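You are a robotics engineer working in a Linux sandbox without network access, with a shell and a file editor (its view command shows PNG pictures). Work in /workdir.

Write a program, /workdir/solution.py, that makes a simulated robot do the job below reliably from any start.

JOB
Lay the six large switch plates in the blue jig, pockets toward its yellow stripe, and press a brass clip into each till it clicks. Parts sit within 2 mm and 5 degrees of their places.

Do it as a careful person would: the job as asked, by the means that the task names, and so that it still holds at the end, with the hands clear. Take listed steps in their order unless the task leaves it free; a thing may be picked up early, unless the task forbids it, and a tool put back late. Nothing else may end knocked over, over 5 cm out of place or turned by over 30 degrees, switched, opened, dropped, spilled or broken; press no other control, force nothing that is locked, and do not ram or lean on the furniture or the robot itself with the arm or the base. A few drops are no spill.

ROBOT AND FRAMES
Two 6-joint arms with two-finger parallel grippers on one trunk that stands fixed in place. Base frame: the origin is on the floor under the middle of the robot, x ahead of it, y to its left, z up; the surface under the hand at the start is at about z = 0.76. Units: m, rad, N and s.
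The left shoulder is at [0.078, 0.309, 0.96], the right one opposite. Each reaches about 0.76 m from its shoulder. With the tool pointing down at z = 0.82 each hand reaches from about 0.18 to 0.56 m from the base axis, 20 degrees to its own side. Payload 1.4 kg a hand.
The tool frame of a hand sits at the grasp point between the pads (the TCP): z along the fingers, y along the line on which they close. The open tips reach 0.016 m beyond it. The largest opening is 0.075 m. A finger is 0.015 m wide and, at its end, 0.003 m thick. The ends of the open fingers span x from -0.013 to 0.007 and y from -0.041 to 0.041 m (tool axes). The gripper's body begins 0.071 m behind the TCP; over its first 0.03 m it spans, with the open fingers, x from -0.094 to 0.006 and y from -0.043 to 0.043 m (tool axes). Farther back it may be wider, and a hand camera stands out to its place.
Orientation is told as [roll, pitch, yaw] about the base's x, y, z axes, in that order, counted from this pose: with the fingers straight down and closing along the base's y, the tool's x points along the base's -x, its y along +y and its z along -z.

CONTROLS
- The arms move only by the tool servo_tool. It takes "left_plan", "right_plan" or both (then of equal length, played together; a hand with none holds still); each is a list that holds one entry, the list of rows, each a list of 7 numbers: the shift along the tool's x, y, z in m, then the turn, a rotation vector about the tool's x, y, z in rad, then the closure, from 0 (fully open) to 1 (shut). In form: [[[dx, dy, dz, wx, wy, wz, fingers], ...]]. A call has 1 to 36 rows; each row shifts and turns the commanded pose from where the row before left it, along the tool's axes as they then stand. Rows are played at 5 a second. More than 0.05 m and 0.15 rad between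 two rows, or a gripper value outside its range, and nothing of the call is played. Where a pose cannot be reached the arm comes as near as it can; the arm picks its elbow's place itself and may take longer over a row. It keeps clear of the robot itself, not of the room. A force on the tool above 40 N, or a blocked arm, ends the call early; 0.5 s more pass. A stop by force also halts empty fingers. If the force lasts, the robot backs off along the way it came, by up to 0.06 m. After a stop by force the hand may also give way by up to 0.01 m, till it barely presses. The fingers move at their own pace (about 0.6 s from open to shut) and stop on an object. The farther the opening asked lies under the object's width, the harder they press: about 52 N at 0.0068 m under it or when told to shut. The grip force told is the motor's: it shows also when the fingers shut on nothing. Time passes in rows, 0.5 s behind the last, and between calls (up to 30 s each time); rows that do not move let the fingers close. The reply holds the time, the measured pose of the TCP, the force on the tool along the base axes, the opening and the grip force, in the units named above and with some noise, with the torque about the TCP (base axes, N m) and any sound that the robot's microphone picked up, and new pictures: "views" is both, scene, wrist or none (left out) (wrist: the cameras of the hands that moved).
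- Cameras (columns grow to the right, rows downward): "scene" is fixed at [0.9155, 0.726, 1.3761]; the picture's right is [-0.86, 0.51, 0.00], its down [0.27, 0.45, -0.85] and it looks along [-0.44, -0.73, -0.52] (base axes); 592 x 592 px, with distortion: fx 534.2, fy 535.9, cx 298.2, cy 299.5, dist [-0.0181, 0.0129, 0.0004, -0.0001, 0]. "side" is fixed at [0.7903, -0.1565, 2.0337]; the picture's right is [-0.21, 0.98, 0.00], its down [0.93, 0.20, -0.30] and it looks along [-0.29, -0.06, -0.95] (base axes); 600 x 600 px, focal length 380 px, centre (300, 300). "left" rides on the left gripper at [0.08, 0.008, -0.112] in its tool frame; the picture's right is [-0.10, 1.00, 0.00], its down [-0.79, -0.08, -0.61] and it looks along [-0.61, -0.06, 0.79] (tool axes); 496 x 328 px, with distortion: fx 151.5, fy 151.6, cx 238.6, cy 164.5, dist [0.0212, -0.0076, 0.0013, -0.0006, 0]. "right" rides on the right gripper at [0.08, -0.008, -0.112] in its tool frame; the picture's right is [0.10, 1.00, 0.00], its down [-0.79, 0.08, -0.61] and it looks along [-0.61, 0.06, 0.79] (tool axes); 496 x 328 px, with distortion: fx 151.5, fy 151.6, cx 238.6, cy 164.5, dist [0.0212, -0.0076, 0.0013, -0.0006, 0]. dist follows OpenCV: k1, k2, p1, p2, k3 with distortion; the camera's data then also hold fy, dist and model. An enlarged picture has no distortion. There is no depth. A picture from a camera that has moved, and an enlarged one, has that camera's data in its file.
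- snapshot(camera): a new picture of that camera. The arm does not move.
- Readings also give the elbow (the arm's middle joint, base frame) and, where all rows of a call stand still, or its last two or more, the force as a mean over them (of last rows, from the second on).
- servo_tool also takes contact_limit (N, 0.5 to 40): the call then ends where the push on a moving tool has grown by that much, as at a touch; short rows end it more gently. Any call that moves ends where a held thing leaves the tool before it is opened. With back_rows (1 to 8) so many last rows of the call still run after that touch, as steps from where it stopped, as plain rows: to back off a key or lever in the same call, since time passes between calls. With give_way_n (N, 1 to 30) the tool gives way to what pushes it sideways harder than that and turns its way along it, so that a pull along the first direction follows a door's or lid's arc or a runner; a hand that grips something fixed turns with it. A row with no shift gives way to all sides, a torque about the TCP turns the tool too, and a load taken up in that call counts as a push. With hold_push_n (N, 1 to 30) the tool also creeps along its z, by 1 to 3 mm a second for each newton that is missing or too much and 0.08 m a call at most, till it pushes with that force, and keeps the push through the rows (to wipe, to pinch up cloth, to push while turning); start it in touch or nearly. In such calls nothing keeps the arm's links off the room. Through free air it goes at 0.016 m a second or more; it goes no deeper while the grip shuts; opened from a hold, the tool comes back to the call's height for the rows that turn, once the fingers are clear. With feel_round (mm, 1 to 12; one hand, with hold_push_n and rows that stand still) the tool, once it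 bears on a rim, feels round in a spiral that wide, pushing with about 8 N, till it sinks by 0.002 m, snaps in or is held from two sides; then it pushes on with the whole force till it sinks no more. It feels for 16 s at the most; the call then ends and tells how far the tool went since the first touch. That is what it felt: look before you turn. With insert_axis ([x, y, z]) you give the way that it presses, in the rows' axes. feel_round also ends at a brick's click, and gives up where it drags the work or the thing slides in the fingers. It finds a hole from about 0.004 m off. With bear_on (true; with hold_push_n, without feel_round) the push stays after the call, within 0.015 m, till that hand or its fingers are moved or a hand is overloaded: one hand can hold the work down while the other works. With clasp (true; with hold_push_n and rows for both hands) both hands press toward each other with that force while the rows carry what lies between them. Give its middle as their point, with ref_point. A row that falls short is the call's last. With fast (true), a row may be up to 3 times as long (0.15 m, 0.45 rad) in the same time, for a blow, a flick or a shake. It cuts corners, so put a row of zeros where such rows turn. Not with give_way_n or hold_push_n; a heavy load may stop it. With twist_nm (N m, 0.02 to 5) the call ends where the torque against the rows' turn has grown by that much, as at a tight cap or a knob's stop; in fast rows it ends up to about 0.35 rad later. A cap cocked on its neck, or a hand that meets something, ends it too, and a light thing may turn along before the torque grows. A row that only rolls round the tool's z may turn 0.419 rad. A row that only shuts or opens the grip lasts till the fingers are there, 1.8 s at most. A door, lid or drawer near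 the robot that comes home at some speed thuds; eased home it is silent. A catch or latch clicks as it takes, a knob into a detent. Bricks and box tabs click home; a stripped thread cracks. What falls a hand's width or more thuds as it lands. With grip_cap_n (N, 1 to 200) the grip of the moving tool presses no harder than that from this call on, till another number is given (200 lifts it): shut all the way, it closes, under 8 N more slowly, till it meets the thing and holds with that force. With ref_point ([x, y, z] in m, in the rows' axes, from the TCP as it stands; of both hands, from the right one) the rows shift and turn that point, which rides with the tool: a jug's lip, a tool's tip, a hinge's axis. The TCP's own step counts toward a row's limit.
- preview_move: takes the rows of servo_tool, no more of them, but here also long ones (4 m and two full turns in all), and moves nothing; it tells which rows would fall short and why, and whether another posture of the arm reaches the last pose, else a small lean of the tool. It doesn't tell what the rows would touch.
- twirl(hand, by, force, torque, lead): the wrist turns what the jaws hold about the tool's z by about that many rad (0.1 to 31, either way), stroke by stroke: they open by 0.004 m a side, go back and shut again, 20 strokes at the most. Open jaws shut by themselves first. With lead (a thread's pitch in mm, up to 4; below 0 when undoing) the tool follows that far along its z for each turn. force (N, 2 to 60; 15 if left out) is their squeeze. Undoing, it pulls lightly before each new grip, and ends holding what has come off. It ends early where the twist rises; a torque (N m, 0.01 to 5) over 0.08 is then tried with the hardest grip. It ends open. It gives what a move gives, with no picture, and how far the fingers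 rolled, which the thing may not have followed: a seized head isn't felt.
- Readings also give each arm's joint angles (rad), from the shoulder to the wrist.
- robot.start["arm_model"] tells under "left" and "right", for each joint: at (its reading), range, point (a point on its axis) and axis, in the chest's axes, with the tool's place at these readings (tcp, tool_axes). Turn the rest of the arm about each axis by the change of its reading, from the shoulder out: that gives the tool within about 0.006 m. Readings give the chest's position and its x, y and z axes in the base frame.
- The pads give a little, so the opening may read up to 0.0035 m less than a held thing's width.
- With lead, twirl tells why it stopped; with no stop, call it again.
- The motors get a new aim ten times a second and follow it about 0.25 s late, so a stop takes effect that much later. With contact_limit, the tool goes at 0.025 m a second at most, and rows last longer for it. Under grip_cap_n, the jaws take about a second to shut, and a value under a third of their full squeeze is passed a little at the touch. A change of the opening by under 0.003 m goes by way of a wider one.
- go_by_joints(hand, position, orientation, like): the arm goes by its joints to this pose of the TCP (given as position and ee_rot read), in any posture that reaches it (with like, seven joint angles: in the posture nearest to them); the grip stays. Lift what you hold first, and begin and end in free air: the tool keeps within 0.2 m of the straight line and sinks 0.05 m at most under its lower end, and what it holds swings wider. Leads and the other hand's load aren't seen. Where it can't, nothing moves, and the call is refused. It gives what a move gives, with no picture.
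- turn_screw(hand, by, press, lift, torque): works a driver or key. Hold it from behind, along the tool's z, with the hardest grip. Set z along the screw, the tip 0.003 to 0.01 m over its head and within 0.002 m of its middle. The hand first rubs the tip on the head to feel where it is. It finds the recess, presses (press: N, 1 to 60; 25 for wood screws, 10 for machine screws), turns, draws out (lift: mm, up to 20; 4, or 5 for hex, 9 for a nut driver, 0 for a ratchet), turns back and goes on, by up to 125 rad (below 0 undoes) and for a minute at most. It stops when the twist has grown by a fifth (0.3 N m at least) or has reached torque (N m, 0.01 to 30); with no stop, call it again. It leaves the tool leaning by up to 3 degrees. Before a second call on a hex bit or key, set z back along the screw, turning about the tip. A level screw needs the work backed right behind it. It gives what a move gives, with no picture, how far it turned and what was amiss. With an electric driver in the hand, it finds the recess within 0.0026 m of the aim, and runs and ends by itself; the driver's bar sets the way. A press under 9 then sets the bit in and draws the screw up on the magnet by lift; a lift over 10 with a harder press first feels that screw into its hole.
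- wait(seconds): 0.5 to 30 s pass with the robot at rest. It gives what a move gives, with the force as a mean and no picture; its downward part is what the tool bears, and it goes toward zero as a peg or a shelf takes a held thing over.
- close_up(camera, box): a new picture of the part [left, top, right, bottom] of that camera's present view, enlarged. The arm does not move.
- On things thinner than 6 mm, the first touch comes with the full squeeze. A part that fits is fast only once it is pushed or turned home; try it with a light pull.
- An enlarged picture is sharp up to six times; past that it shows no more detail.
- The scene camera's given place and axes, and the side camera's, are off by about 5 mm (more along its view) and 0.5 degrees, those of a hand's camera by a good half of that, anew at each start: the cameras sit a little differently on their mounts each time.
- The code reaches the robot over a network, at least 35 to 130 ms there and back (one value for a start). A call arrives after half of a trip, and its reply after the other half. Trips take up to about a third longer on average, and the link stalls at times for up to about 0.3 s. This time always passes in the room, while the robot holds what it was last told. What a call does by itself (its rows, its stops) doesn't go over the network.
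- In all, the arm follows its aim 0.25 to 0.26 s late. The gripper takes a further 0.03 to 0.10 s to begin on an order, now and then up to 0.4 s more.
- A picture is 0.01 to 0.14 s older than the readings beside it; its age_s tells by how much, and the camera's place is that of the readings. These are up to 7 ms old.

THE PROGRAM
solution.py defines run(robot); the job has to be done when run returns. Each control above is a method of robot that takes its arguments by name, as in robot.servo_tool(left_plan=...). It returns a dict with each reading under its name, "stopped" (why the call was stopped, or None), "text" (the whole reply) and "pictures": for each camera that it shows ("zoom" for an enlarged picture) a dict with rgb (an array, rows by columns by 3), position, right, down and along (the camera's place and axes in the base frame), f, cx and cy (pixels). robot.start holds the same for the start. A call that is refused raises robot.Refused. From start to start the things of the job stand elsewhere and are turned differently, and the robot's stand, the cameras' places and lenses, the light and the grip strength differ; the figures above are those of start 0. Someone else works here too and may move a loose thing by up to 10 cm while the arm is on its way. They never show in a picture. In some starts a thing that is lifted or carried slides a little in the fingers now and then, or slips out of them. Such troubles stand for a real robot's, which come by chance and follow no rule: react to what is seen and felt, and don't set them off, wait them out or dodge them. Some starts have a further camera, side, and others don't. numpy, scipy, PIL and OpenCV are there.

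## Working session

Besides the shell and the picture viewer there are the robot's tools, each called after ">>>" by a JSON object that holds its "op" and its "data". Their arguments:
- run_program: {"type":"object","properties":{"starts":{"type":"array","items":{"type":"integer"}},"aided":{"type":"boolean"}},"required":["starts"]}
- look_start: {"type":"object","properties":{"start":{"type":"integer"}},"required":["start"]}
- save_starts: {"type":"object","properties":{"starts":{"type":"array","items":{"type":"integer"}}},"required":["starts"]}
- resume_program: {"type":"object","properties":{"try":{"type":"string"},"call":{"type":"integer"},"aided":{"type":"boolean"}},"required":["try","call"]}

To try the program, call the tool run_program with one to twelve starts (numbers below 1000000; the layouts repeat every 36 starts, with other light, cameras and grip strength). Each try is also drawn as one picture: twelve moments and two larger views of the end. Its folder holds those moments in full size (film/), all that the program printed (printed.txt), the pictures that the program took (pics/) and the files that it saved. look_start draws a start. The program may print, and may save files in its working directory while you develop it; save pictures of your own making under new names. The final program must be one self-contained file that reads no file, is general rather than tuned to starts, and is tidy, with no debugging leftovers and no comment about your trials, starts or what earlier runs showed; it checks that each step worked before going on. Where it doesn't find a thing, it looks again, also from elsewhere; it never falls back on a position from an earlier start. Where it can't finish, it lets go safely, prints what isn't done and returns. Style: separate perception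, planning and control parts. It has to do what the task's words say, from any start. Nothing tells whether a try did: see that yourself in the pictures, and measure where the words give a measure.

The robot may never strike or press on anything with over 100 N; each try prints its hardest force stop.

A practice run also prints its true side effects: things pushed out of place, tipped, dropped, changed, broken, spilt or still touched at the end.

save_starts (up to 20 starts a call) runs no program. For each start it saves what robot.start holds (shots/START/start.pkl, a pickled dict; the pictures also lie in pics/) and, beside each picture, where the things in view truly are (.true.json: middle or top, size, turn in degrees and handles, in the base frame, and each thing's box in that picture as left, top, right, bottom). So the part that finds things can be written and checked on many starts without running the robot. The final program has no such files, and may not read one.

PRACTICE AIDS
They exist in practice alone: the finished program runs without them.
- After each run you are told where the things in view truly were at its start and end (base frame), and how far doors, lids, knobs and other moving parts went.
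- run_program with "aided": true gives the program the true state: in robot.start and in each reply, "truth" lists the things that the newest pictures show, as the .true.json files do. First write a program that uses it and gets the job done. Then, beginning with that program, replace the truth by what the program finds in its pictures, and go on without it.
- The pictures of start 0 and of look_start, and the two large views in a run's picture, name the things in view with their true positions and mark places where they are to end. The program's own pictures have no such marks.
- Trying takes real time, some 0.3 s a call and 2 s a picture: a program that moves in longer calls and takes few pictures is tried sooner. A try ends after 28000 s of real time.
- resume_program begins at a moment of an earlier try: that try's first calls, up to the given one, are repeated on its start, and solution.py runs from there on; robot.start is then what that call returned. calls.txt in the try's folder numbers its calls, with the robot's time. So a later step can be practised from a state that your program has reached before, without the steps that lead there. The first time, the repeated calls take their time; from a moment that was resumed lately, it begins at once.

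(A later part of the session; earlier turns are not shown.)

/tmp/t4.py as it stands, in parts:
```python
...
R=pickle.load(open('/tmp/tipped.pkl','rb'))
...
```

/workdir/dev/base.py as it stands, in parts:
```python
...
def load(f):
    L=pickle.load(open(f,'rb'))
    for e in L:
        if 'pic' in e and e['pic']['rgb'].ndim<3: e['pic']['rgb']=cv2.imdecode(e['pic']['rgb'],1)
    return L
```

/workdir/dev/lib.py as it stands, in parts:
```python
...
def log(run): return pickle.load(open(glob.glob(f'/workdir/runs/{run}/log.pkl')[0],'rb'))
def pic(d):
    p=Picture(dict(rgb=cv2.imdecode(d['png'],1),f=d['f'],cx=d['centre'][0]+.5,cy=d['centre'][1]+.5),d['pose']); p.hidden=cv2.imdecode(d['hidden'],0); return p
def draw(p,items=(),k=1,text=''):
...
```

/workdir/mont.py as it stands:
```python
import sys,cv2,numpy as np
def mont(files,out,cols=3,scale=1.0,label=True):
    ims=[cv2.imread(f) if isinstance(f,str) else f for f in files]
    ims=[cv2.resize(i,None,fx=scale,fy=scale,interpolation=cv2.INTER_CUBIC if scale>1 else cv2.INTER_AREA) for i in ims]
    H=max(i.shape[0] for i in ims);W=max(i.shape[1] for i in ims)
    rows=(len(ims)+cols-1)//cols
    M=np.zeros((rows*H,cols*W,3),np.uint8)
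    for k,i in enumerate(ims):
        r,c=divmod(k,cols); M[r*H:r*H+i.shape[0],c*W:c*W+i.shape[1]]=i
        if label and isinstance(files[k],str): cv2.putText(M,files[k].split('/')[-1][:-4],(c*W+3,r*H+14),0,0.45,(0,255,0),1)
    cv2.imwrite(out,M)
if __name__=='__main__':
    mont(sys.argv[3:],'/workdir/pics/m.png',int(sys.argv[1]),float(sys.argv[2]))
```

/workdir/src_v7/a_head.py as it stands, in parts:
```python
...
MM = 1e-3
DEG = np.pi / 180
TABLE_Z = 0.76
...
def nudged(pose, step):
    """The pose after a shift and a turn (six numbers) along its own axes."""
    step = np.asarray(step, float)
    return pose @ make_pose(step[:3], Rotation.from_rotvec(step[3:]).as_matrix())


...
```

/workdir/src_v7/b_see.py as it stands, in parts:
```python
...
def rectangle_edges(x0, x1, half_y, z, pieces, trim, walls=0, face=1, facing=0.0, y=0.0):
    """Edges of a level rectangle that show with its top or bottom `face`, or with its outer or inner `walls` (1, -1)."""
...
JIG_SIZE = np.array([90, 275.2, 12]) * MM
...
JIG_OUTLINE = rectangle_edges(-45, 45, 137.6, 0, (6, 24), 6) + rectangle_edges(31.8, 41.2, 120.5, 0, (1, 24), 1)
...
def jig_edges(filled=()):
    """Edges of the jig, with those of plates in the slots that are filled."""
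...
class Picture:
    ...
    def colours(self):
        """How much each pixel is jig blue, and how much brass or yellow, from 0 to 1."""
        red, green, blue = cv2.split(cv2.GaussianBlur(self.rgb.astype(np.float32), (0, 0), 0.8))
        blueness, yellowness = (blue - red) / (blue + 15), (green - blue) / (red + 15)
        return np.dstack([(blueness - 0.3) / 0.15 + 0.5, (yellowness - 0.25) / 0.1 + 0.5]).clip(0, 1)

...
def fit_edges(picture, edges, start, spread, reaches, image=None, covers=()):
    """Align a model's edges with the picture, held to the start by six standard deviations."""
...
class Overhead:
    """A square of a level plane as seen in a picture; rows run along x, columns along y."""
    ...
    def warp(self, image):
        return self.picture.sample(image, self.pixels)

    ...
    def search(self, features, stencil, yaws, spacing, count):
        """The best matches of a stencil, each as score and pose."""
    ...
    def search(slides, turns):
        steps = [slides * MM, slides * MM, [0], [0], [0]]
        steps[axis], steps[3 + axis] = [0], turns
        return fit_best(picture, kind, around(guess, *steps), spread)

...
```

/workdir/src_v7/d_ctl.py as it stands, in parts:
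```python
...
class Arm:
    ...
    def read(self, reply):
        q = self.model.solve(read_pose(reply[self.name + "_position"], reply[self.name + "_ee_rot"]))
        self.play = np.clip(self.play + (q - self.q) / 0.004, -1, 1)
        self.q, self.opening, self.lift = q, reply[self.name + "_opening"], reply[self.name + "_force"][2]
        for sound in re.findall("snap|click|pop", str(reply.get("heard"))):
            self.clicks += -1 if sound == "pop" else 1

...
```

View /workdir/pics/m.png

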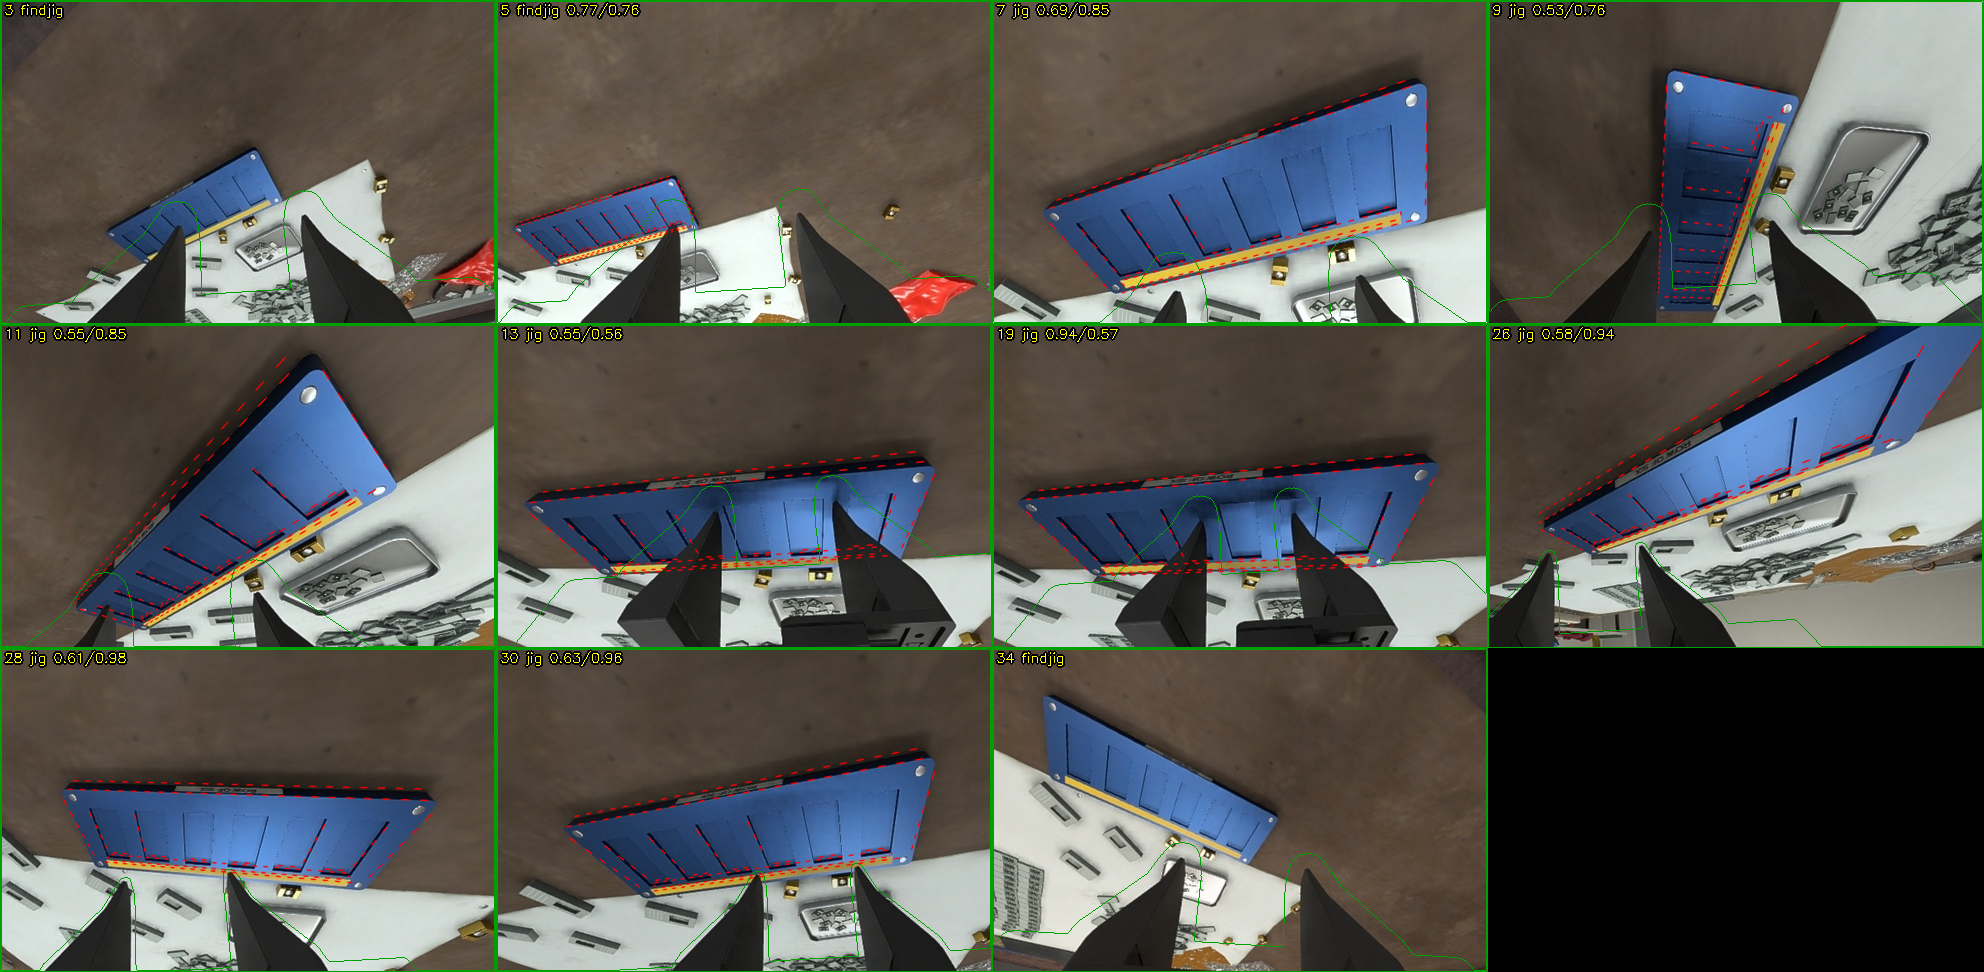

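```bash
cd /workdir; cat > /tmp/t12.py <<'EOF'
exec(open('/workdir/dev/lib.py').read())
import os
A=[]
for run in sorted(os.listdir('runs')):
    if run[:3] not in ('017','018','019','020','021','023','024'): continue
    try: L=log(run)
    except Exception: continue
    cal=[e for e in L if e['tag']=='cal']
    if not cal: continue
    E=[e for e in L if e['tag'] in('findjig','jig')]
    A+=[(run,e['tag'],e['call'],e['picture'],e['fit'],cal[0]['jig']) for e in E]
    print(run,' '.join(('F' if e['tag']=='findjig' else '')+(f"{e['fit']['score']*100:.0f}" if e['fit'] else '-') for e in E),[max(m) for m in cal[0]['misses']])
pickle.dump(A,open('/tmp/jigs.pkl','wb')); print(len(A))
EOF
python3 /tmp/t12.py
```

```text
017_start0 F84 89 94 95 97 88 99 95 98 F88 97 90 65 94 93 99 95 98 [4.4, 4.4]
017_start1 F99 98 90 95 100 59 100 97 97 F84 100 91 95 100 89 99 97 100 [2.3, 5.7]
017_start14 F76 99 94 50 95 56 97 99 94 F88 98 89 97 94 53 97 96 99 [25.4, 6.5]
017_start2 F- F- F- F90 98 94 95 96 90 99 97 F78 98 90 56 98 81 100 95 97 [2.7, 16.4]
017_start25 F88 100 92 92 100 89 99 97 98 F94 96 91 64 99 93 99 95 99 [4.3, 3.7]
017_start30 F92 99 90 94 100 88 100 96 98 F96 95 90 95 99 92 100 96 97 [2.7, 4.1]
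017_start7 F- F85 99 94 48 100 89 99 97 100 F- F94 97 91 58 99 93 100 94 98 [16.4, 5.7]
017_start8 F96 99 98 97 99 52 100 95 98 F88 99 88 77 100 89 100 95 98 [2.3, 4.5]
018_start39 F81 93 88 89 96 86 98 94 93 F- F95 97 86 92 92 93 96 93 96 [3.7, 8.8]
018_start42 F81 88 85 90 97 84 99 95 97 F86 99 87 92 95 89 99 98 99 [3.9, 2.8]
018_start45 F97 100 91 55 99 59 100 96 99 F76 98 88 94 100 91 97 98 100 [2.6, 22.3]
018_start48 F93 96 91 90 93 87 96 95 99 F71 98 90 95 94 86 99 92 98 [3.2, 31.5]
018_start51 F90 99 87 69 100 53 100 96 98 F- F- F90 100 90 38 96 56 100 99 99 [2.3, 22.8]
018_start54 F90 99 96 95 100 93 98 96 99 F99 96 88 94 100 59 100 95 99 [5.4, 2.5]
018_start57 F88 97 90 92 98 88 100 93 99 F- F93 99 90 95 100 92 100 95 99 [4.3, 5.7]
018_start60 F- F77 96 89 96 99 95 100 94 99 F95 99 92 97 99 96 100 96 99 [23.6, 5.7]
019_start0 F84 89 94 95 97 89 99 95 98 F87 97 94 65 94 93 99 95 97 [5.2, 3.9]
019_start10 F73 99 96 95 99 88 100 97 99 F98 98 94 54 99 61 100 97 98 [26.1, 4.8]
019_start12 F90 98 88 70 100 90 100 93 98 F71 98 93 91 99 90 100 97 99 [3.2, 30.7]
019_start13 F- F- F91 95 92 64 95 60 97 95 96 F- F- F94 98 92 92 94 90 95 96 97 [2.1, 3.0]
019_start14 F75 99 96 95 97 91 97 99 94 F87 98 90 95 94 55 97 96 98 [24.5, 6.0]
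019_start15 F- F88 98 92 66 94 64 96 96 99 F- F- F82 96 90 52 92 66 95 97 95 [1.3, 18.1]
019_start16 F90 96 93 88 94 90 97 94 97 F92 99 85 92 96 93 100 96 99 [1.9, 10.1]
019_start3 F95 99 95 96 99 92 100 96 99 F82 98 93 91 99 90 100 97 99 [3.6, 14.0]
019_start6 F94 99 96 97 99 94 100 97 99 F89 98 91 97 98 91 100 98 99 [2.0, 4.5]
019_start9 F86 99 90 90 99 90 100 95 99 F77 98 93 95 98 95 98 100 99 [4.5, 23.4]
020_start10 F75 99 96 95 100 90 100 97 99 F98 97 93 54 99 60 100 96 99 [24.8, 4.2]
020_start12 F90 98 87 72 100 88 100 93 98 F- F- F- F95 99 90 92 98 90 100 97 98 [3.0, 2.7]
020_start14 F90 96 88 95 96 89 96 98 94 F87 97 91 96 94 56 97 96 99 [6.1, 6.2]
020_start15 F- F89 97 91 64 94 62 96 98 99 F- F- F81 96 91 52 92 60 95 99 96 [1.7, 19.4]
020_start16 F90 94 92 90 94 90 99 95 97 F79 97 94 93 96 92 99 95 99 [2.3, 29.4]
020_start18 F87 98 95 95 100 89 99 97 99 F99 95 92 57 100 61 100 95 98 [4.2, 2.0]
020_start19 F92 99 95 97 98 94 100 95 99 F75 99 88 96 99 88 100 98 99 [3.1, 3.4]
020_start20 F78 97 94 92 96 91 98 96 99 F89 98 91 70 93 94 97 96 98 [29.0, 3.4]
020_start21 F93 100 94 96 99 91 100 96 99 F75 94 93 71 100 89 100 97 99 [4.2, 35.2]
020_start6 F94 98 95 97 98 96 99 97 99 F86 98 88 99 97 91 100 98 99 [2.2, 2.8]
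021_start20 F- F83 96 90 92 96 86 99 95 99 F89 97 89 70 95 92 98 94 98 [13.1, 4.1]
021_start23 F91 97 93 93 100 96 99 97 99 F83 98 86 89 97 91 99 95 98 [2.6, 4.4]
021_start24 F90 99 90 93 94 90 97 95 98 F90 98 86 74 96 86 100 96 95 [4.5, 2.7]
021_start26 F86 96 88 90 98 86 99 93 97 F91 96 91 95 99 91 100 97 99 [5.1, 3.1]
021_start27 F92 98 96 96 99 90 100 96 100 F87 99 88 96 100 88 100 96 99 [4.8, 3.1]
021_start28 F86 99 90 97 98 90 100 96 98 F95 99 91 96 99 92 100 97 98 [19.4, 3.6]
021_start29 F86 98 87 92 98 46 99 96 99 F89 100 95 98 100 89 99 100 100 [3.9, 2.8]
021_start31 F95 95 91 91 95 59 97 98 100 F79 92 90 93 98 92 98 93 99 [3.3, 6.8]
023_start20 F85 96 91 93 96 90 99 96 99 F89 98 91 72 94 94 97 95 98 [12.1, 3.2]
023_start23 F93 98 92 93 100 93 99 97 99 F86 99 89 90 97 91 99 96 98 [2.8, 3.4]
023_start24 F89 99 91 89 96 91 97 95 97 F86 96 80 75 99 89 99 94 93 [3.1, 2.2]
023_start26 F87 95 88 89 97 86 99 93 97 F91 98 91 95 100 91 100 98 99 [5.1, 3.1]
023_start28 F86 99 93 97 98 91 100 96 98 F96 99 90 96 99 90 100 97 98 [4.4, 2.9]
023_start29 F86 98 88 92 98 48 99 96 99 F72 100 92 97 100 90 99 100 100 [3.2, 25.2]
024_start32 F85 99 88 90 100 43 100 96 99 F85 98 90 94 100 92 99 99 100 [4.5, 10.0]
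024_start33 F84 97 87 91 97 88 99 93 98 F91 100 89 97 98 90 100 97 98 [4.1, 3.1]
024_start34 F- F85 97 87 39 100 57 99 93 99 F- F- F76 98 89 46 98 54 99 97 99 [23.0, 33.6]
024_start38 F- F77 69 53 55 55 94 58 61 63 F- F93 96 90 63 100 55 100 95 97 [45.0, 4.0]
024_start53 F92 98 90 67 99 52 100 94 97 F87 96 92 91 98 91 99 98 98 [2.4, 3.2]
024_start58 F91 99 98 95 100 94 97 99 100 F91 94 89 62 99 52 99 95 98 [3.5, 2.0]
024_start61 F74 94 95 90 96 88 97 96 100 F91 96 92 93 99 90 100 96 99 [24.2, 3.9]
024_start66 F91 99 95 91 100 90 100 96 98 F90 97 87 66 99 86 100 97 98 [3.6, 3.9]
024_start71 F93 100 95 96 100 92 100 97 99 F85 97 92 80 100 90 100 98 99 [4.2, 3.6]
024_start75 F84 94 92 64 95 92 99 96 99 F- F87 99 85 61 94 62 99 96 99 [3.4, 2.2]
1109
```

```bash
cd /workdir; cat > /tmp/t13.py <<'EOF'
exec(open('/workdir/dev/lib.py').read())
import multiprocessing as mp,time
cv2.setNumThreads(1)
A=pickle.load(open('/tmp/jigs.pkl','rb'))
ST=rectangle_edges(31.8, 41.2, 120.5, 0, (1, 24), 1)
SIL=np.array(rectangle_edges(-45,45,137.6,0,(6,24),6,walls=-1)+rectangle_edges(-45,45,137.6,-12,(6,24),6,walls=1)+ST)
TOP=np.array(JIG_OUTLINE); JE=jig_edges()
spread = np.r_[[0.03] * 3, [0.1] * 3]
def variant(p,guess,outline,masks):
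    g=fit_edges(p, outline, guess, spread, (20, 14, 10, 7, 5, 3), image=masks).pose
    return fit_edges(p, JE, g, spread, (5, 3, 2, 1.5, 1.2))
def one(i):
    run,tag,call,d,fit,J=A[i]; p=pic(d); rng=np.random.default_rng(i)
    masks = cv2.GaussianBlur(p.colours, (0, 0), 1.5)
    if tag=='findjig':
        overhead = Overhead(p, (0.45, 0), 0.4, TABLE_Z + JIG_SIZE[2], 4 * MM)
        features = overhead.warp(p.colours) * overhead.valid[..., None]
        (score, guess), = overhead.search(features, jig_stencil, np.arange(0, 360, 4) * DEG, 0, 1)
    else: guess=nudged(J,rng.normal(size=6)*[.006,.006,.005,.01,.01,.01]); score=1
    F=[variant(p,guess,o,masks) for o in (TOP,SIL)]
    return tag,score,[f.score for f in F],[f.seen for f in F],[f.pose for f in F],guess
with mp.Pool(2) as P: R=P.map(one,range(len(A)),8)
pickle.dump(R,open('/tmp/r13.pkl','wb'))
for tag in ('findjig','jig'):
    S=np.array([r[2] for r in R if r[0]==tag]); print(tag,len(S))
    for n,s in (('top',S[:,0]),('sil',S[:,1]),('best',S.max(1))): print(n,np.percentile(s,[0,1,2,5,10,25,50]),(s<0.8).sum())
print(np.percentile([r[1] for r in R if r[0]=='findjig'],[0,1,5,10,50]))
W=sorted(range(len(R)),key=lambda i:max(R[i][2]))[:12]
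mont([draw(pic(A[i][3]),[(JE,R[i][4][int(np.argmax(R[i][2]))])],1,f"{A[i][0]} {A[i][2]} {R[i][0]} {R[i][1]:.2f} {np.round(R[i][2],2)}") for i in W],'pics/m.png',4,1)
EOF
OMP_NUM_THREADS=1 python3 /tmp/t13.py
```

```text
findjig 150
top [0.406 0.42  0.431 0.464 0.522 0.836 0.877] 31
sil [0.441 0.558 0.634 0.778 0.824 0.849 0.884] 11
best [0.461 0.559 0.685 0.789 0.828 0.853 0.889] 10
jig 959
top [0.369 0.433 0.45  0.504 0.592 0.896 0.95 ] 141
sil [0.416 0.455 0.49  0.522 0.573 0.874 0.945] 204
best [0.44  0.499 0.514 0.552 0.813 0.908 0.955] 95
[0.631 0.667 0.817 0.855 0.982]
```

View /workdir/pics/m.png

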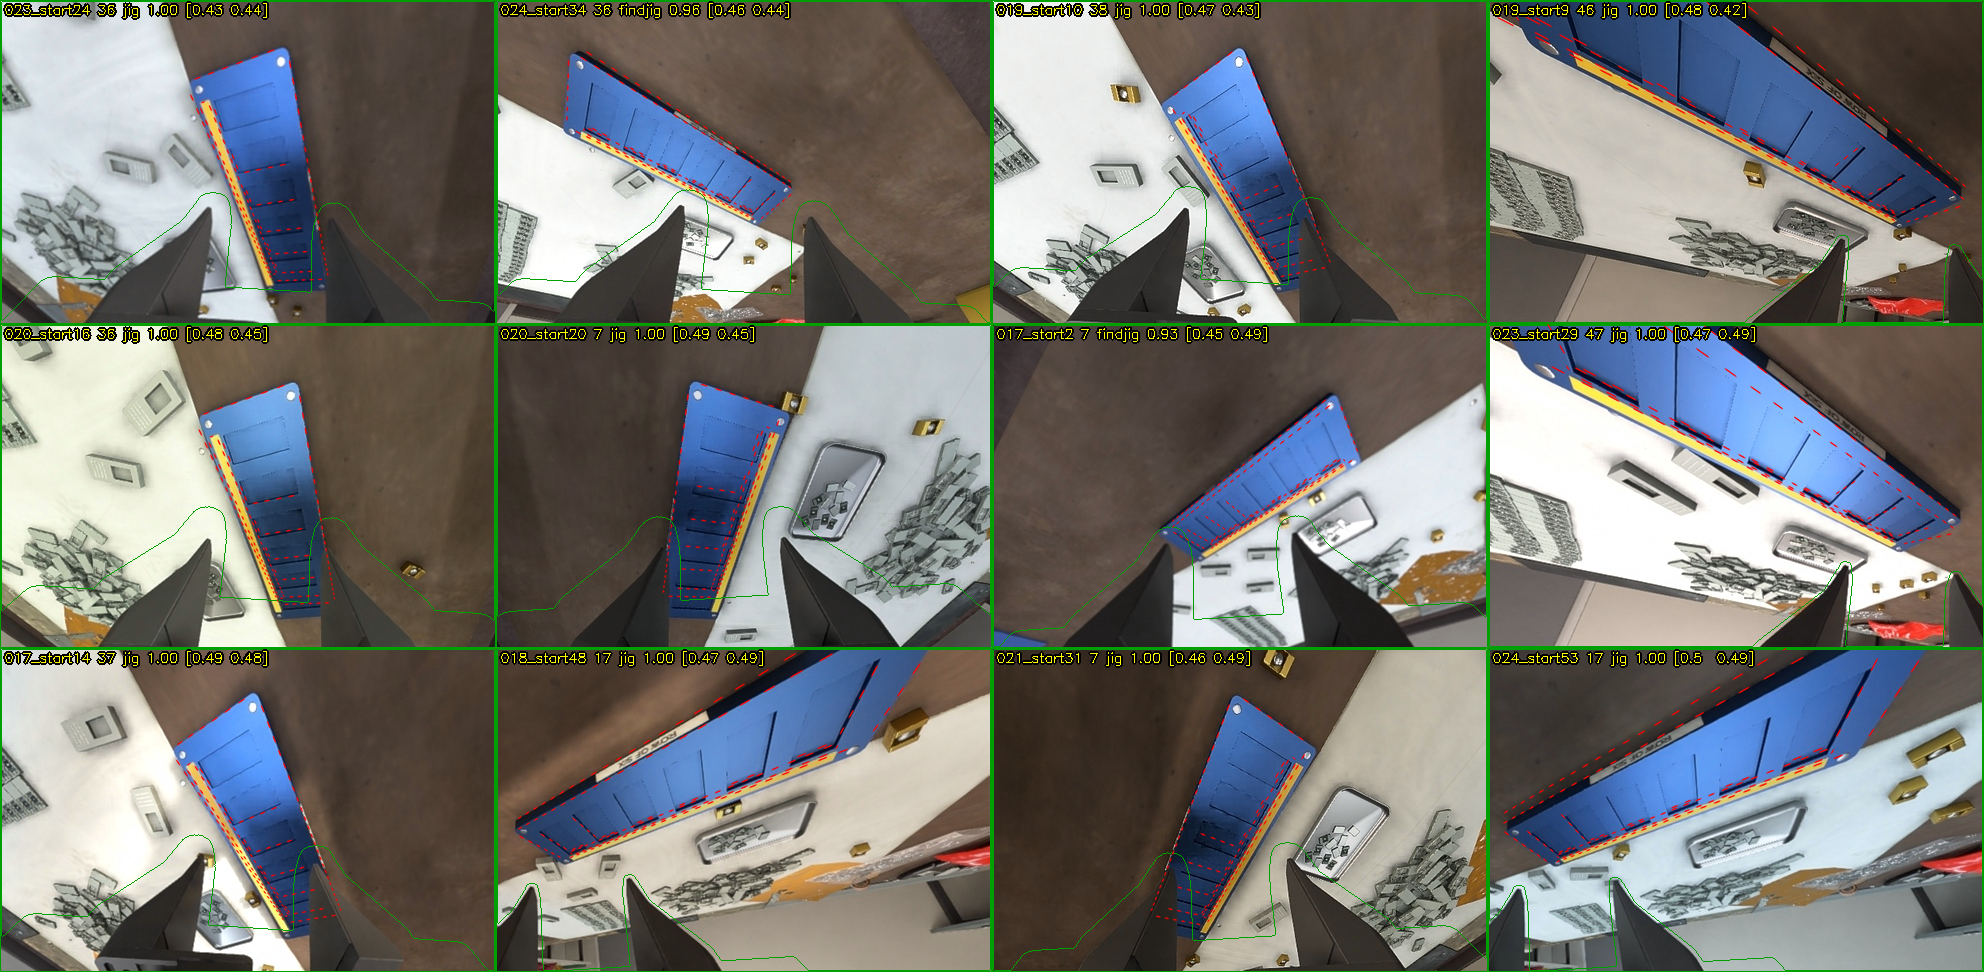

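```bash
cd /workdir; cat > /tmp/t14.py <<'EOF'
exec(open('/workdir/dev/lib.py').read())
import multiprocessing as mp,time
cv2.setNumThreads(1)
A=pickle.load(open('/tmp/jigs.pkl','rb')); R0=pickle.load(open('/tmp/r13.pkl','rb'))
SIL=np.array(rectangle_edges(-45,45,137.6,0,(6,24),6,walls=-1)+rectangle_edges(-45,45,137.6,-12,(6,24),6,walls=1))
TOP=np.array(rectangle_edges(-45,45,137.6,0,(6,24),6)); JE=jig_edges()
spread = np.r_[[0.03] * 3, [0.1] * 3]; tight=np.r_[[0.005] * 3, [0.015] * 3]
def one(i):
    run,tag,call,d,fit,J=A[i]; p=pic(d); guess=R0[i][5]
    m = cv2.GaussianBlur(p.colours.max(2), (0, 0), 1.5)
    F=[]
    for o in (TOP,SIL):
        for sp in (spread,tight):
            g=fit_edges(p, o, guess, sp, (20, 14, 10, 7, 5, 3), image=m).pose
            f=fit_edges(p, JE, g, spread, (5, 3, 2, 1.5, 1.2)); F.append(f)
    b=max(F,key=lambda f:f.score)
    F.append(fit_edges(p, JE, b.pose, spread, (8,5, 3, 2, 1.5, 1.2)))
    return tag,0,[f.score for f in F],[f.seen for f in F],[f.pose for f in F],guess
t0=time.time()
with mp.Pool(2) as P: R=P.map(one,range(len(A)),8)
print((time.time()-t0)*2/len(A))
pickle.dump(R,open('/tmp/r14.pkl','wb'))
for tag in ('findjig','jig'):
    S=np.array([r[2]+r0[2] for r,r0 in zip(R,R0) if r[0]==tag]); print(tag,len(S))
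    for n,s in [(k,S[:,k]) for k in range(7)]+[(c,S[:,c].max(1)) for c in ([0,2],[1,3],[0,1,2,3],[0,1,2,3,4],[0,1,2,3,4,5,6])]: print(n,np.percentile(s,[0,1,2,5,10,25,50]),(s<0.8).sum(),(s<S.max(1)-0.04).sum())
W=sorted(range(len(R)),key=lambda i:max(R[i][2]))[:12]
mont([draw(pic(A[i][3]),[(JE,R[i][4][int(np.argmax(R[i][2]))])],1,f"{A[i][0]} {A[i][2]} {R[i][0]} {np.round(R[i][2],2)}") for i in W],'pics/m.png',4,1)
EOF
OMP_NUM_THREADS=1 python3 /tmp/t14.py
```

```text
0.14018088229826917
findjig 150
0 [0.717 0.747 0.767 0.81  0.831 0.851 0.887] 6 9
1 [0.589 0.75  0.765 0.811 0.835 0.855 0.889] 7 9
2 [0.6   0.624 0.645 0.77  0.822 0.845 0.882] 11 17
3 [0.605 0.69  0.784 0.806 0.83  0.852 0.888] 7 11
4 [0.752 0.783 0.807 0.826 0.837 0.86  0.891] 3 3
5 [0.406 0.42  0.431 0.464 0.522 0.836 0.877] 31 32
6 [0.441 0.558 0.634 0.778 0.824 0.849 0.884] 11 13
[0, 2] [0.717 0.748 0.772 0.824 0.833 0.855 0.892] 5 6
[1, 3] [0.605 0.782 0.788 0.822 0.836 0.859 0.889] 5 5
[0, 1, 2, 3] [0.717 0.787 0.798 0.827 0.837 0.861 0.896] 4 3
[0, 1, 2, 3, 4] [0.786 0.793 0.818 0.829 0.839 0.864 0.896] 3 0
[0, 1, 2, 3, 4, 5, 6] [0.786 0.793 0.818 0.829 0.842 0.864 0.897] 3 0
jig 959
0 [0.386 0.447 0.531 0.559 0.599 0.737 0.923] 276 324
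1 [0.186 0.358 0.424 0.528 0.594 0.753 0.926] 266 329
2 [0.415 0.475 0.529 0.586 0.64  0.845 0.932] 221 257
3 [0.172 0.378 0.465 0.567 0.624 0.856 0.932] 173 275
4 [0.356 0.686 0.834 0.871 0.887 0.918 0.955] 17 17
5 [0.369 0.433 0.45  0.504 0.592 0.896 0.95 ] 141 157
6 [0.416 0.455 0.49  0.522 0.573 0.874 0.945] 204 218
[0, 2] [0.415 0.523 0.635 0.703 0.8   0.9   0.943] 94 142
[1, 3] [0.186 0.386 0.506 0.608 0.715 0.879 0.939] 136 223
[0, 1, 2, 3] [0.448 0.599 0.692 0.837 0.878 0.917 0.954] 35 59
[0, 1, 2, 3, 4] [0.46  0.687 0.835 0.874 0.892 0.924 0.958] 15 9
[0, 1, 2, 3, 4, 5, 6] [0.504 0.755 0.852 0.877 0.894 0.927 0.959] 11 0
```

View /workdir/pics/m.png

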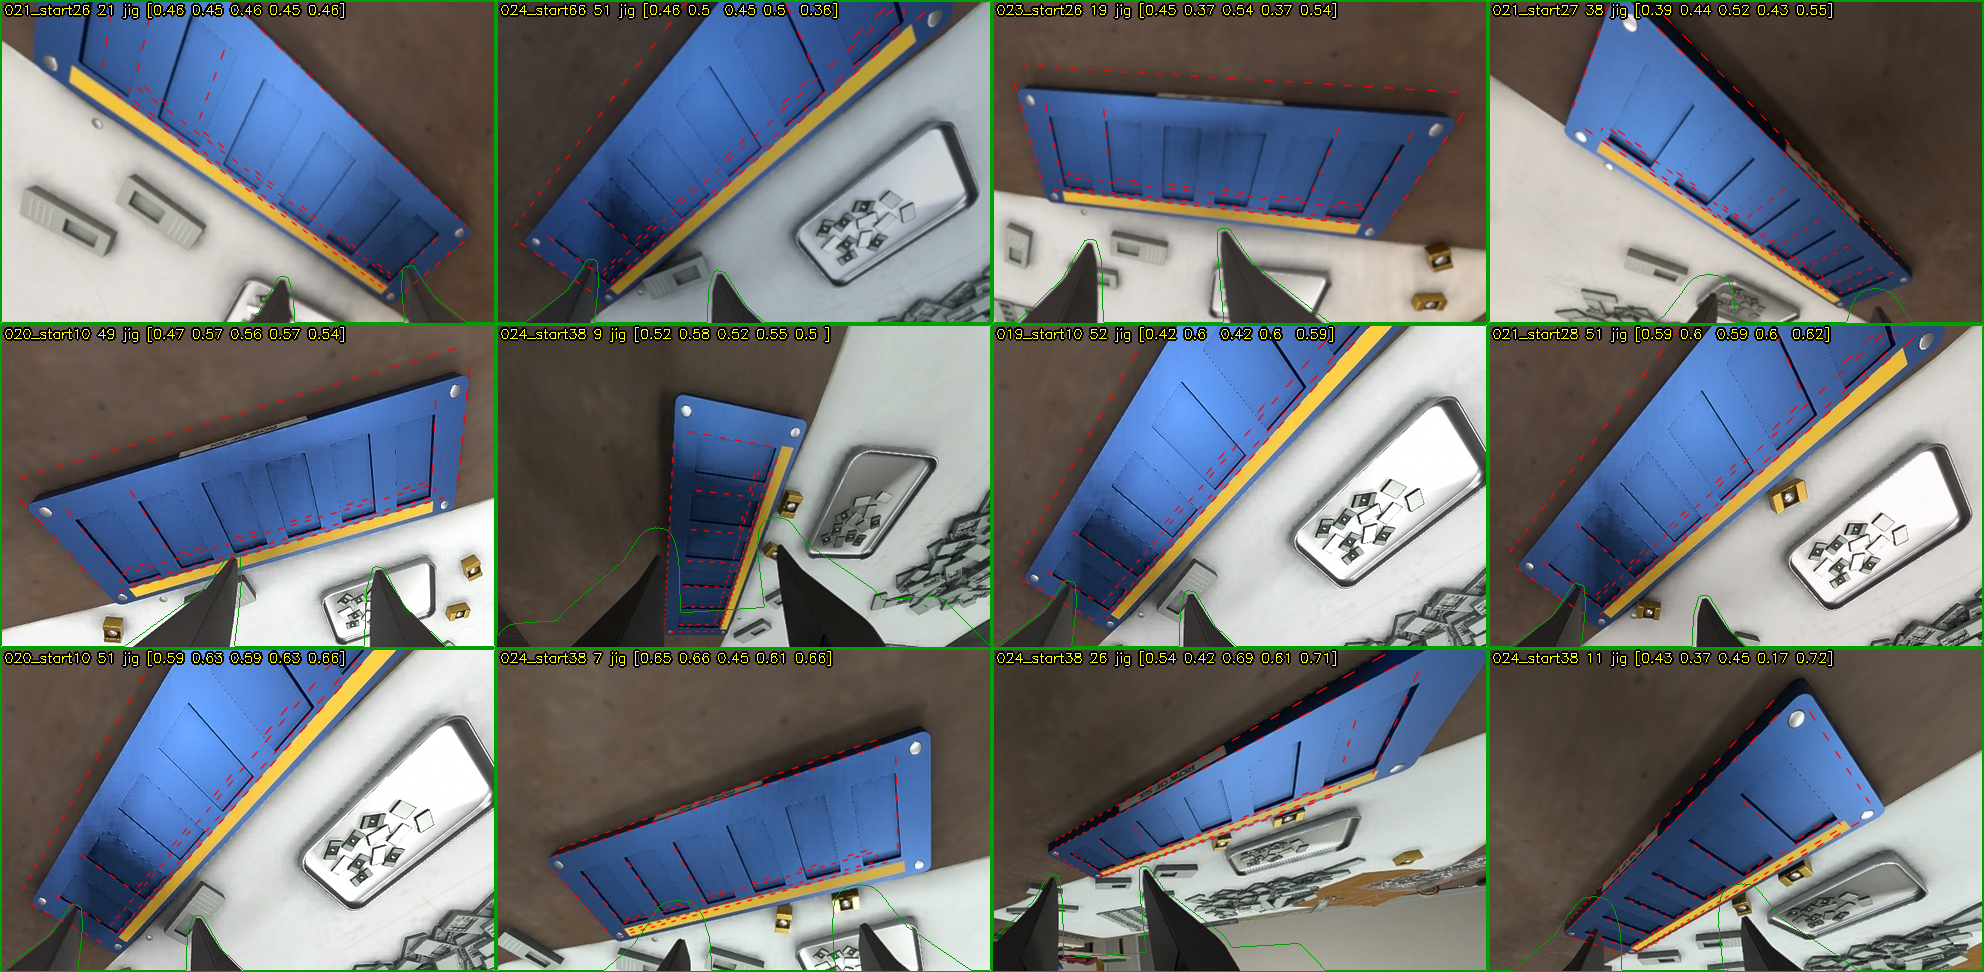

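```bash
cd /workdir; sed -i 's/m = cv2.GaussianBlur(p.colours.max(2), (0, 0), 1.5)/m = cv2.GaussianBlur(cv2.morphologyEx(p.colours.max(2), cv2.MORPH_CLOSE, np.ones((7, 7))), (0, 0), 1.5)/' /tmp/t14.py; OMP_NUM_THREADS=1 python3 /tmp/t14.py
```

```text
0.1438698785814538
findjig 150
0 [0.677 0.723 0.759 0.813 0.831 0.853 0.888] 6 5
1 [0.744 0.756 0.775 0.817 0.836 0.854 0.889] 6 8
2 [0.581 0.614 0.62  0.777 0.815 0.845 0.884] 10 14
3 [0.651 0.726 0.766 0.811 0.828 0.856 0.888] 7 12
4 [0.745 0.778 0.818 0.828 0.837 0.86  0.889] 3 2
5 [0.406 0.42  0.431 0.464 0.522 0.836 0.877] 31 31
6 [0.441 0.558 0.634 0.778 0.824 0.849 0.884] 11 11
[0, 2] [0.691 0.765 0.782 0.815 0.833 0.855 0.891] 4 4
[1, 3] [0.744 0.769 0.788 0.822 0.836 0.859 0.89 ] 5 5
[0, 1, 2, 3] [0.776 0.793 0.814 0.826 0.84  0.863 0.895] 3 2
[0, 1, 2, 3, 4] [0.776 0.793 0.818 0.83  0.84  0.864 0.896] 3 0
[0, 1, 2, 3, 4, 5, 6] [0.776 0.793 0.818 0.831 0.842 0.864 0.896] 3 0
jig 959
0 [0.483 0.543 0.573 0.616 0.748 0.903 0.952] 109 139
1 [0.166 0.348 0.471 0.572 0.646 0.875 0.943] 159 227
2 [0.443 0.572 0.587 0.635 0.775 0.902 0.946] 102 134
3 [0.168 0.373 0.513 0.661 0.772 0.884 0.942] 115 215
4 [0.797 0.841 0.857 0.875 0.891 0.922 0.956] 2 7
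5 [0.369 0.433 0.45  0.504 0.592 0.896 0.95 ] 141 158
6 [0.416 0.455 0.49  0.522 0.573 0.874 0.945] 204 221
[0, 2] [0.667 0.816 0.843 0.87  0.89  0.922 0.955] 5 28
[1, 3] [0.176 0.449 0.627 0.762 0.831 0.902 0.949] 67 141
[0, 1, 2, 3] [0.766 0.829 0.849 0.876 0.894 0.924 0.959] 3 13
[0, 1, 2, 3, 4] [0.799 0.842 0.859 0.879 0.897 0.927 0.959] 1 3
[0, 1, 2, 3, 4, 5, 6] [0.799 0.846 0.861 0.88  0.897 0.929 0.959] 1 0
```

View /workdir/pics/m.png

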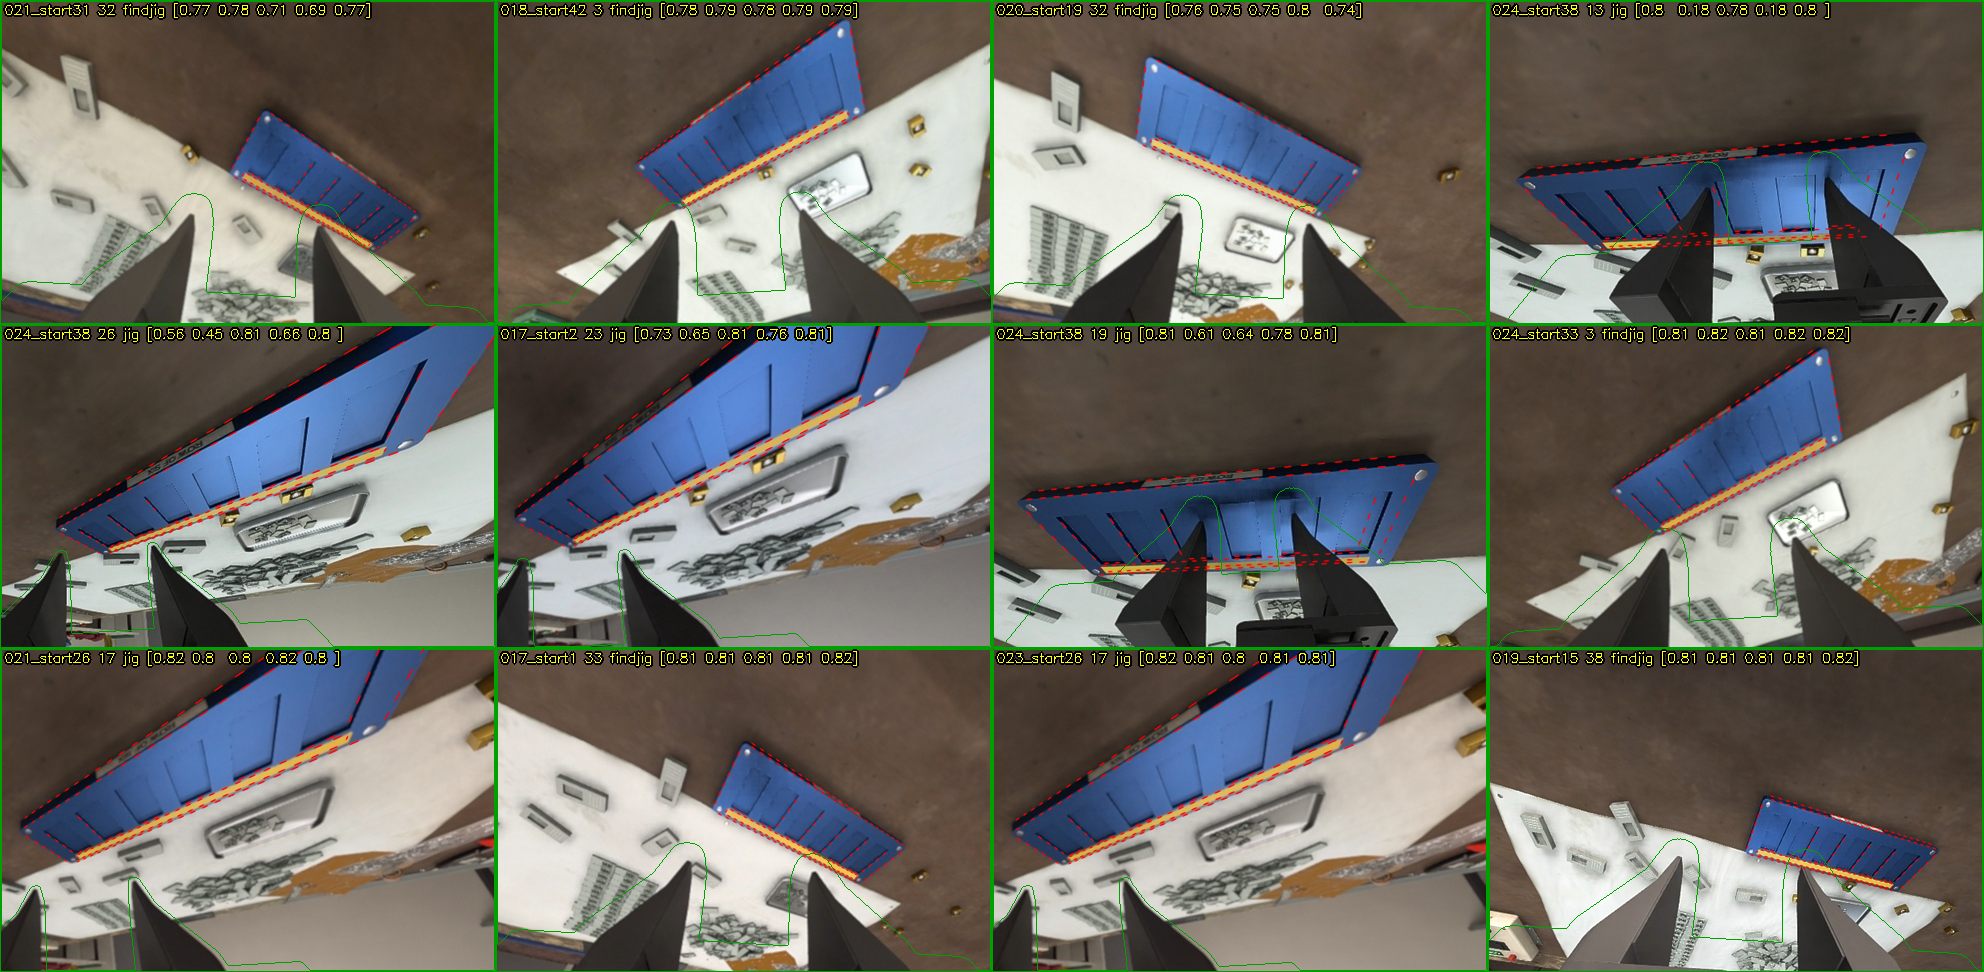

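```bash
cd /workdir; for s in 61 58 75 33; do echo == $s; python3 dev/trace.py 024_start$s | grep -B1 -A1 SETBACK | cut -c1-520; done
```

```text
== 61
238 t562 plate r q0 t21 a-16 g8.0 [0.618 -0.470 0.756]>3 hov 0.99[0.6 -0.8 -0.7] a fl-3.6 a a a <248 right hand out of reach, approached as far as the arm can: row 1 (row 1: the arm can't take that pose from thi> 
  248 SETBACK the right arm stopped: out of reach 
253 t596 plate r q0 t21 a-16 g8.0 [0.618 -0.466 0.756]>3 hov 0.96[-0.6 -3.7 -0.7] a a <259 right hand out of reach, approached as far as the arm can: row 1 (row 1: the arm can't take that pose from thi> 
  259 SETBACK the right arm stopped: out of reach 
263 t625 plate r q0 t21 a-16 g8.0 [0.617 -0.470 0.755]>3 hov 1.00[0.8 0.7 0.3] a a a fl-1.7 a grip[-0.7 0.5 0.9] o-1.0 h0.87[-1.7 0.3 -0.0][-3 22 5] a a a h0.84 IN[-1.3 0.3 2.3] ol2.3/4 h1.00 a h0.97 IN[-1.4 -2.0 4.4] ol2.3/5 h1.00 a a a h0.90 IN[-0.9 -0.0 2.0] CHK3 insp0.91[-0.2 -0.0 0.1][4 -0 2] ol0.7/8 
== 58
210 t494 plate r q0 t0 a0 g8.0 [0.541 -0.295 0.759]>3 hov 0.93[-0.4 -0.7 -0.0] a fl-1.1 a grip[-1.4 0.5 0.1] o-0.6 <219 stopped in row 14 (right hand): the held thing left the tool; the commanded pose is now the measured one> 
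  219 SETBACK the right arm stopped: stopped in row 14 (right hand): the held thing left the tool; the commanded pose is now the measured one 
  228 SETBACK a plate is no longer where it was 
232 t593 plate r q0 t0 a0 g8.0 [0.510 -0.215 0.759]>3 hov 0.96[0.2 -1.1 -0.4] a fl-0.6 a grip[-3.2 -1.1 0.9] o-0.8 h0.88 a a h0.85 IN[-0.1 -0.4 0.6] CHK3 insp0.91[0.0 0.3 0.3][12 0 -0] ol0.4/8 
== 75
214 t502 plate r q1 t21 a0 g8.0 [0.594 -0.327 0.756]>5 hov 1.00[-2.0 -0.6 -0.6] a a fl-1.2 a grip[1.4 -2.2 0.5] o-0.8 h0.88[0.0 -1.0 0.1][29 -8 7] a a h0.98 j1.00[0.9 -2.1 -1.2] IN[-3.3 -1.6 2.6] ol3.0/5 h0.95 j0.78[0.7 -0.3 -0.5] a a h1.00 j1.00[0.8 -2.1 -1.3] IN[-4.7 -0.4 2.4] ol3.0/6 h0.90 j1.00[0.9 -2.9 -0.6] a a h0.93 IN[11.6 -6.6 3.3] ol3.0/7 h0.93 j0.96[0.7 -2.7 -0.5] a a h0.83 j0.95[0.5 -2.3 -0.8] IN[0.6 2.5 -0.3] ol2.2/5 
  256 SETBACK the plate does not go into its seat CHK4 insp0.93[0.1 -0.6 -0.0][-20 -5 -1] ol0.5/8 
271 t650 plate l q0 t0 a0 g8.0 [0.280 0.085 0.761]>5 hov 0.91[0.3 -0.4 0.3] a fl-1.1 a grip[0.4 0.3 0.7] o-1.1 h0.82 a a h0.71 IN[-0.5 0.6 0.4] CHK5 insp0.91[-0.6 0.4 0.1][-10 -3 -1] ol0.6/8 
294 t702 plate r q1 t42 a0 g8.0 [0.676 -0.341 0.758]>[0.49 -0.14] hov 1.00[4.8 3.2 -4.2] a fl-1.3 a grip[-0.5 -1.2 0.4] o-1.1 
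  315 SETBACK a plate is no longer where it was 
319 t805 plate r q0 t0 a0 g8.0 [0.504 -0.134 0.758]>2 hov 0.84[-1.7 1.3 0.5] a fl-0.8 a grip[-1.2 0.1 -0.1] o-1.0 h0.78 j0.77[-0.1 -0.9 -1.4] a a h0.85 j0.78[-1.0 -0.2 -0.1] IN[0.5 -0.3 -0.0] CHK2 insp0.91[-0.4 0.2 0.3][19 -0 4] ol0.5/8 
== 33
146 t348 plate r q0 t0 a0 g8.0 [0.487 -0.044 0.758]>3 hov 0.22[0.5 5.2 1.8] 
  149 SETBACK the plate is not under the hand 
152 t370 plate r q0 t12 a0 g8.0 [0.511 -0.268 0.758]>4 hov 1.00[-3.1 -2.8 0.2] a fl-1.2 a grip[-1.1 -0.3 0.0] o-1.1 h0.76 a a h0.82 IN[-0.1 -0.3 0.5] CHK4 insp0.91[-0.4 1.8 0.5][14 1 2] ol1.7/8 CHK4 insp0.89[0.6 -0.9 -0.8][-72 -9 3] ol0.7/8 
--
206 t522 plate r q0 t21 a0 g8.0 [0.477 -0.125 0.758]>5 hov 0.97[-1.1 3.3 -0.0] a fl-1.7 a grip[-0.2 -2.0 0.3] o-1.0 h0.82 a a h0.77 j0.95[-0.1 -0.2 -1.9] IN[-0.3 -3.2 2.8] ol2.8/6 h0.79 a a h0.76 j0.95[-0.3 0.0 -1.5] IN[-0.6 -0.7 2.4] CHK5 insp0.98[-1.2 0.4 1.2][18 64 1] ol1.8/8 CHK5 insp0.91[-1.2 -0.2 0.7][-23 58 -3] ol1.7/8 CHK5 insp0.93[-1.4 0.3 0.9][15 51 2] ol1.5/8 CHK5 insp0.84[-1.2 -0.6 0.2][-43 31 12] ol1.8/8 
  242 SETBACK the plate does not sit in its seat CHK4 insp0.91[0.5 -0.8 -0.8][-69 -9 1] ol0.7/8 
263 t737 plate r q0 t0 a0 g8.0 [0.528 -0.081 0.758]>3 hov 1.00[-2.5 -1.6 0.5] a fl-1.4 a grip[-0.2 -0.5 -0.3] o-0.5 h0.94 a a a h0.85 IN[-0.8 -0.6 1.3] CHK3 insp0.91[-0.4 -0.3 0.3][24 -1 1] ol0.5/8 
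285 t791 plate r q0 t0 a16 g8.0 [0.610 -0.347 0.760]>2 hov 0.98[-2.5 -2.5 -3.2] a fl0.4 a grip[0.7 0.6 0.4] o-0.8 h0.85[-2.1 -0.3 0.1][2 -5 12] a h0.90 IN[-0.3 -0.4 0.3] CHK2 insp1.00[0.1 -0.2 -0.1][17 -5 1] ol0.4/8 
  309 SETBACK a plate is no longer where it was 
328 t1006 plate l q3 t0 a0 g8.0 [0.389 0.108 0.772]>[0.32 0.18] hov 0.92[0.1 -0.5 -1.4] a grip[0.3 -2.4 1.9] o-0.7 
  349 SETBACK a plate is no longer where it was 
353 t1114 plate l q0 t0 a0 g8.0 [0.317 0.180 0.762]>5 hov 0.92[-0.6 -2.2 -0.4] a fl-1.2 a grip[-1.4 1.5 -0.4] o-0.9 h0.94 a h0.76 IN[-0.8 0.2 1.8] CHK5 insp0.91[-0.6 -0.3 0.5][-10 3 7] ol0.7/8 
```

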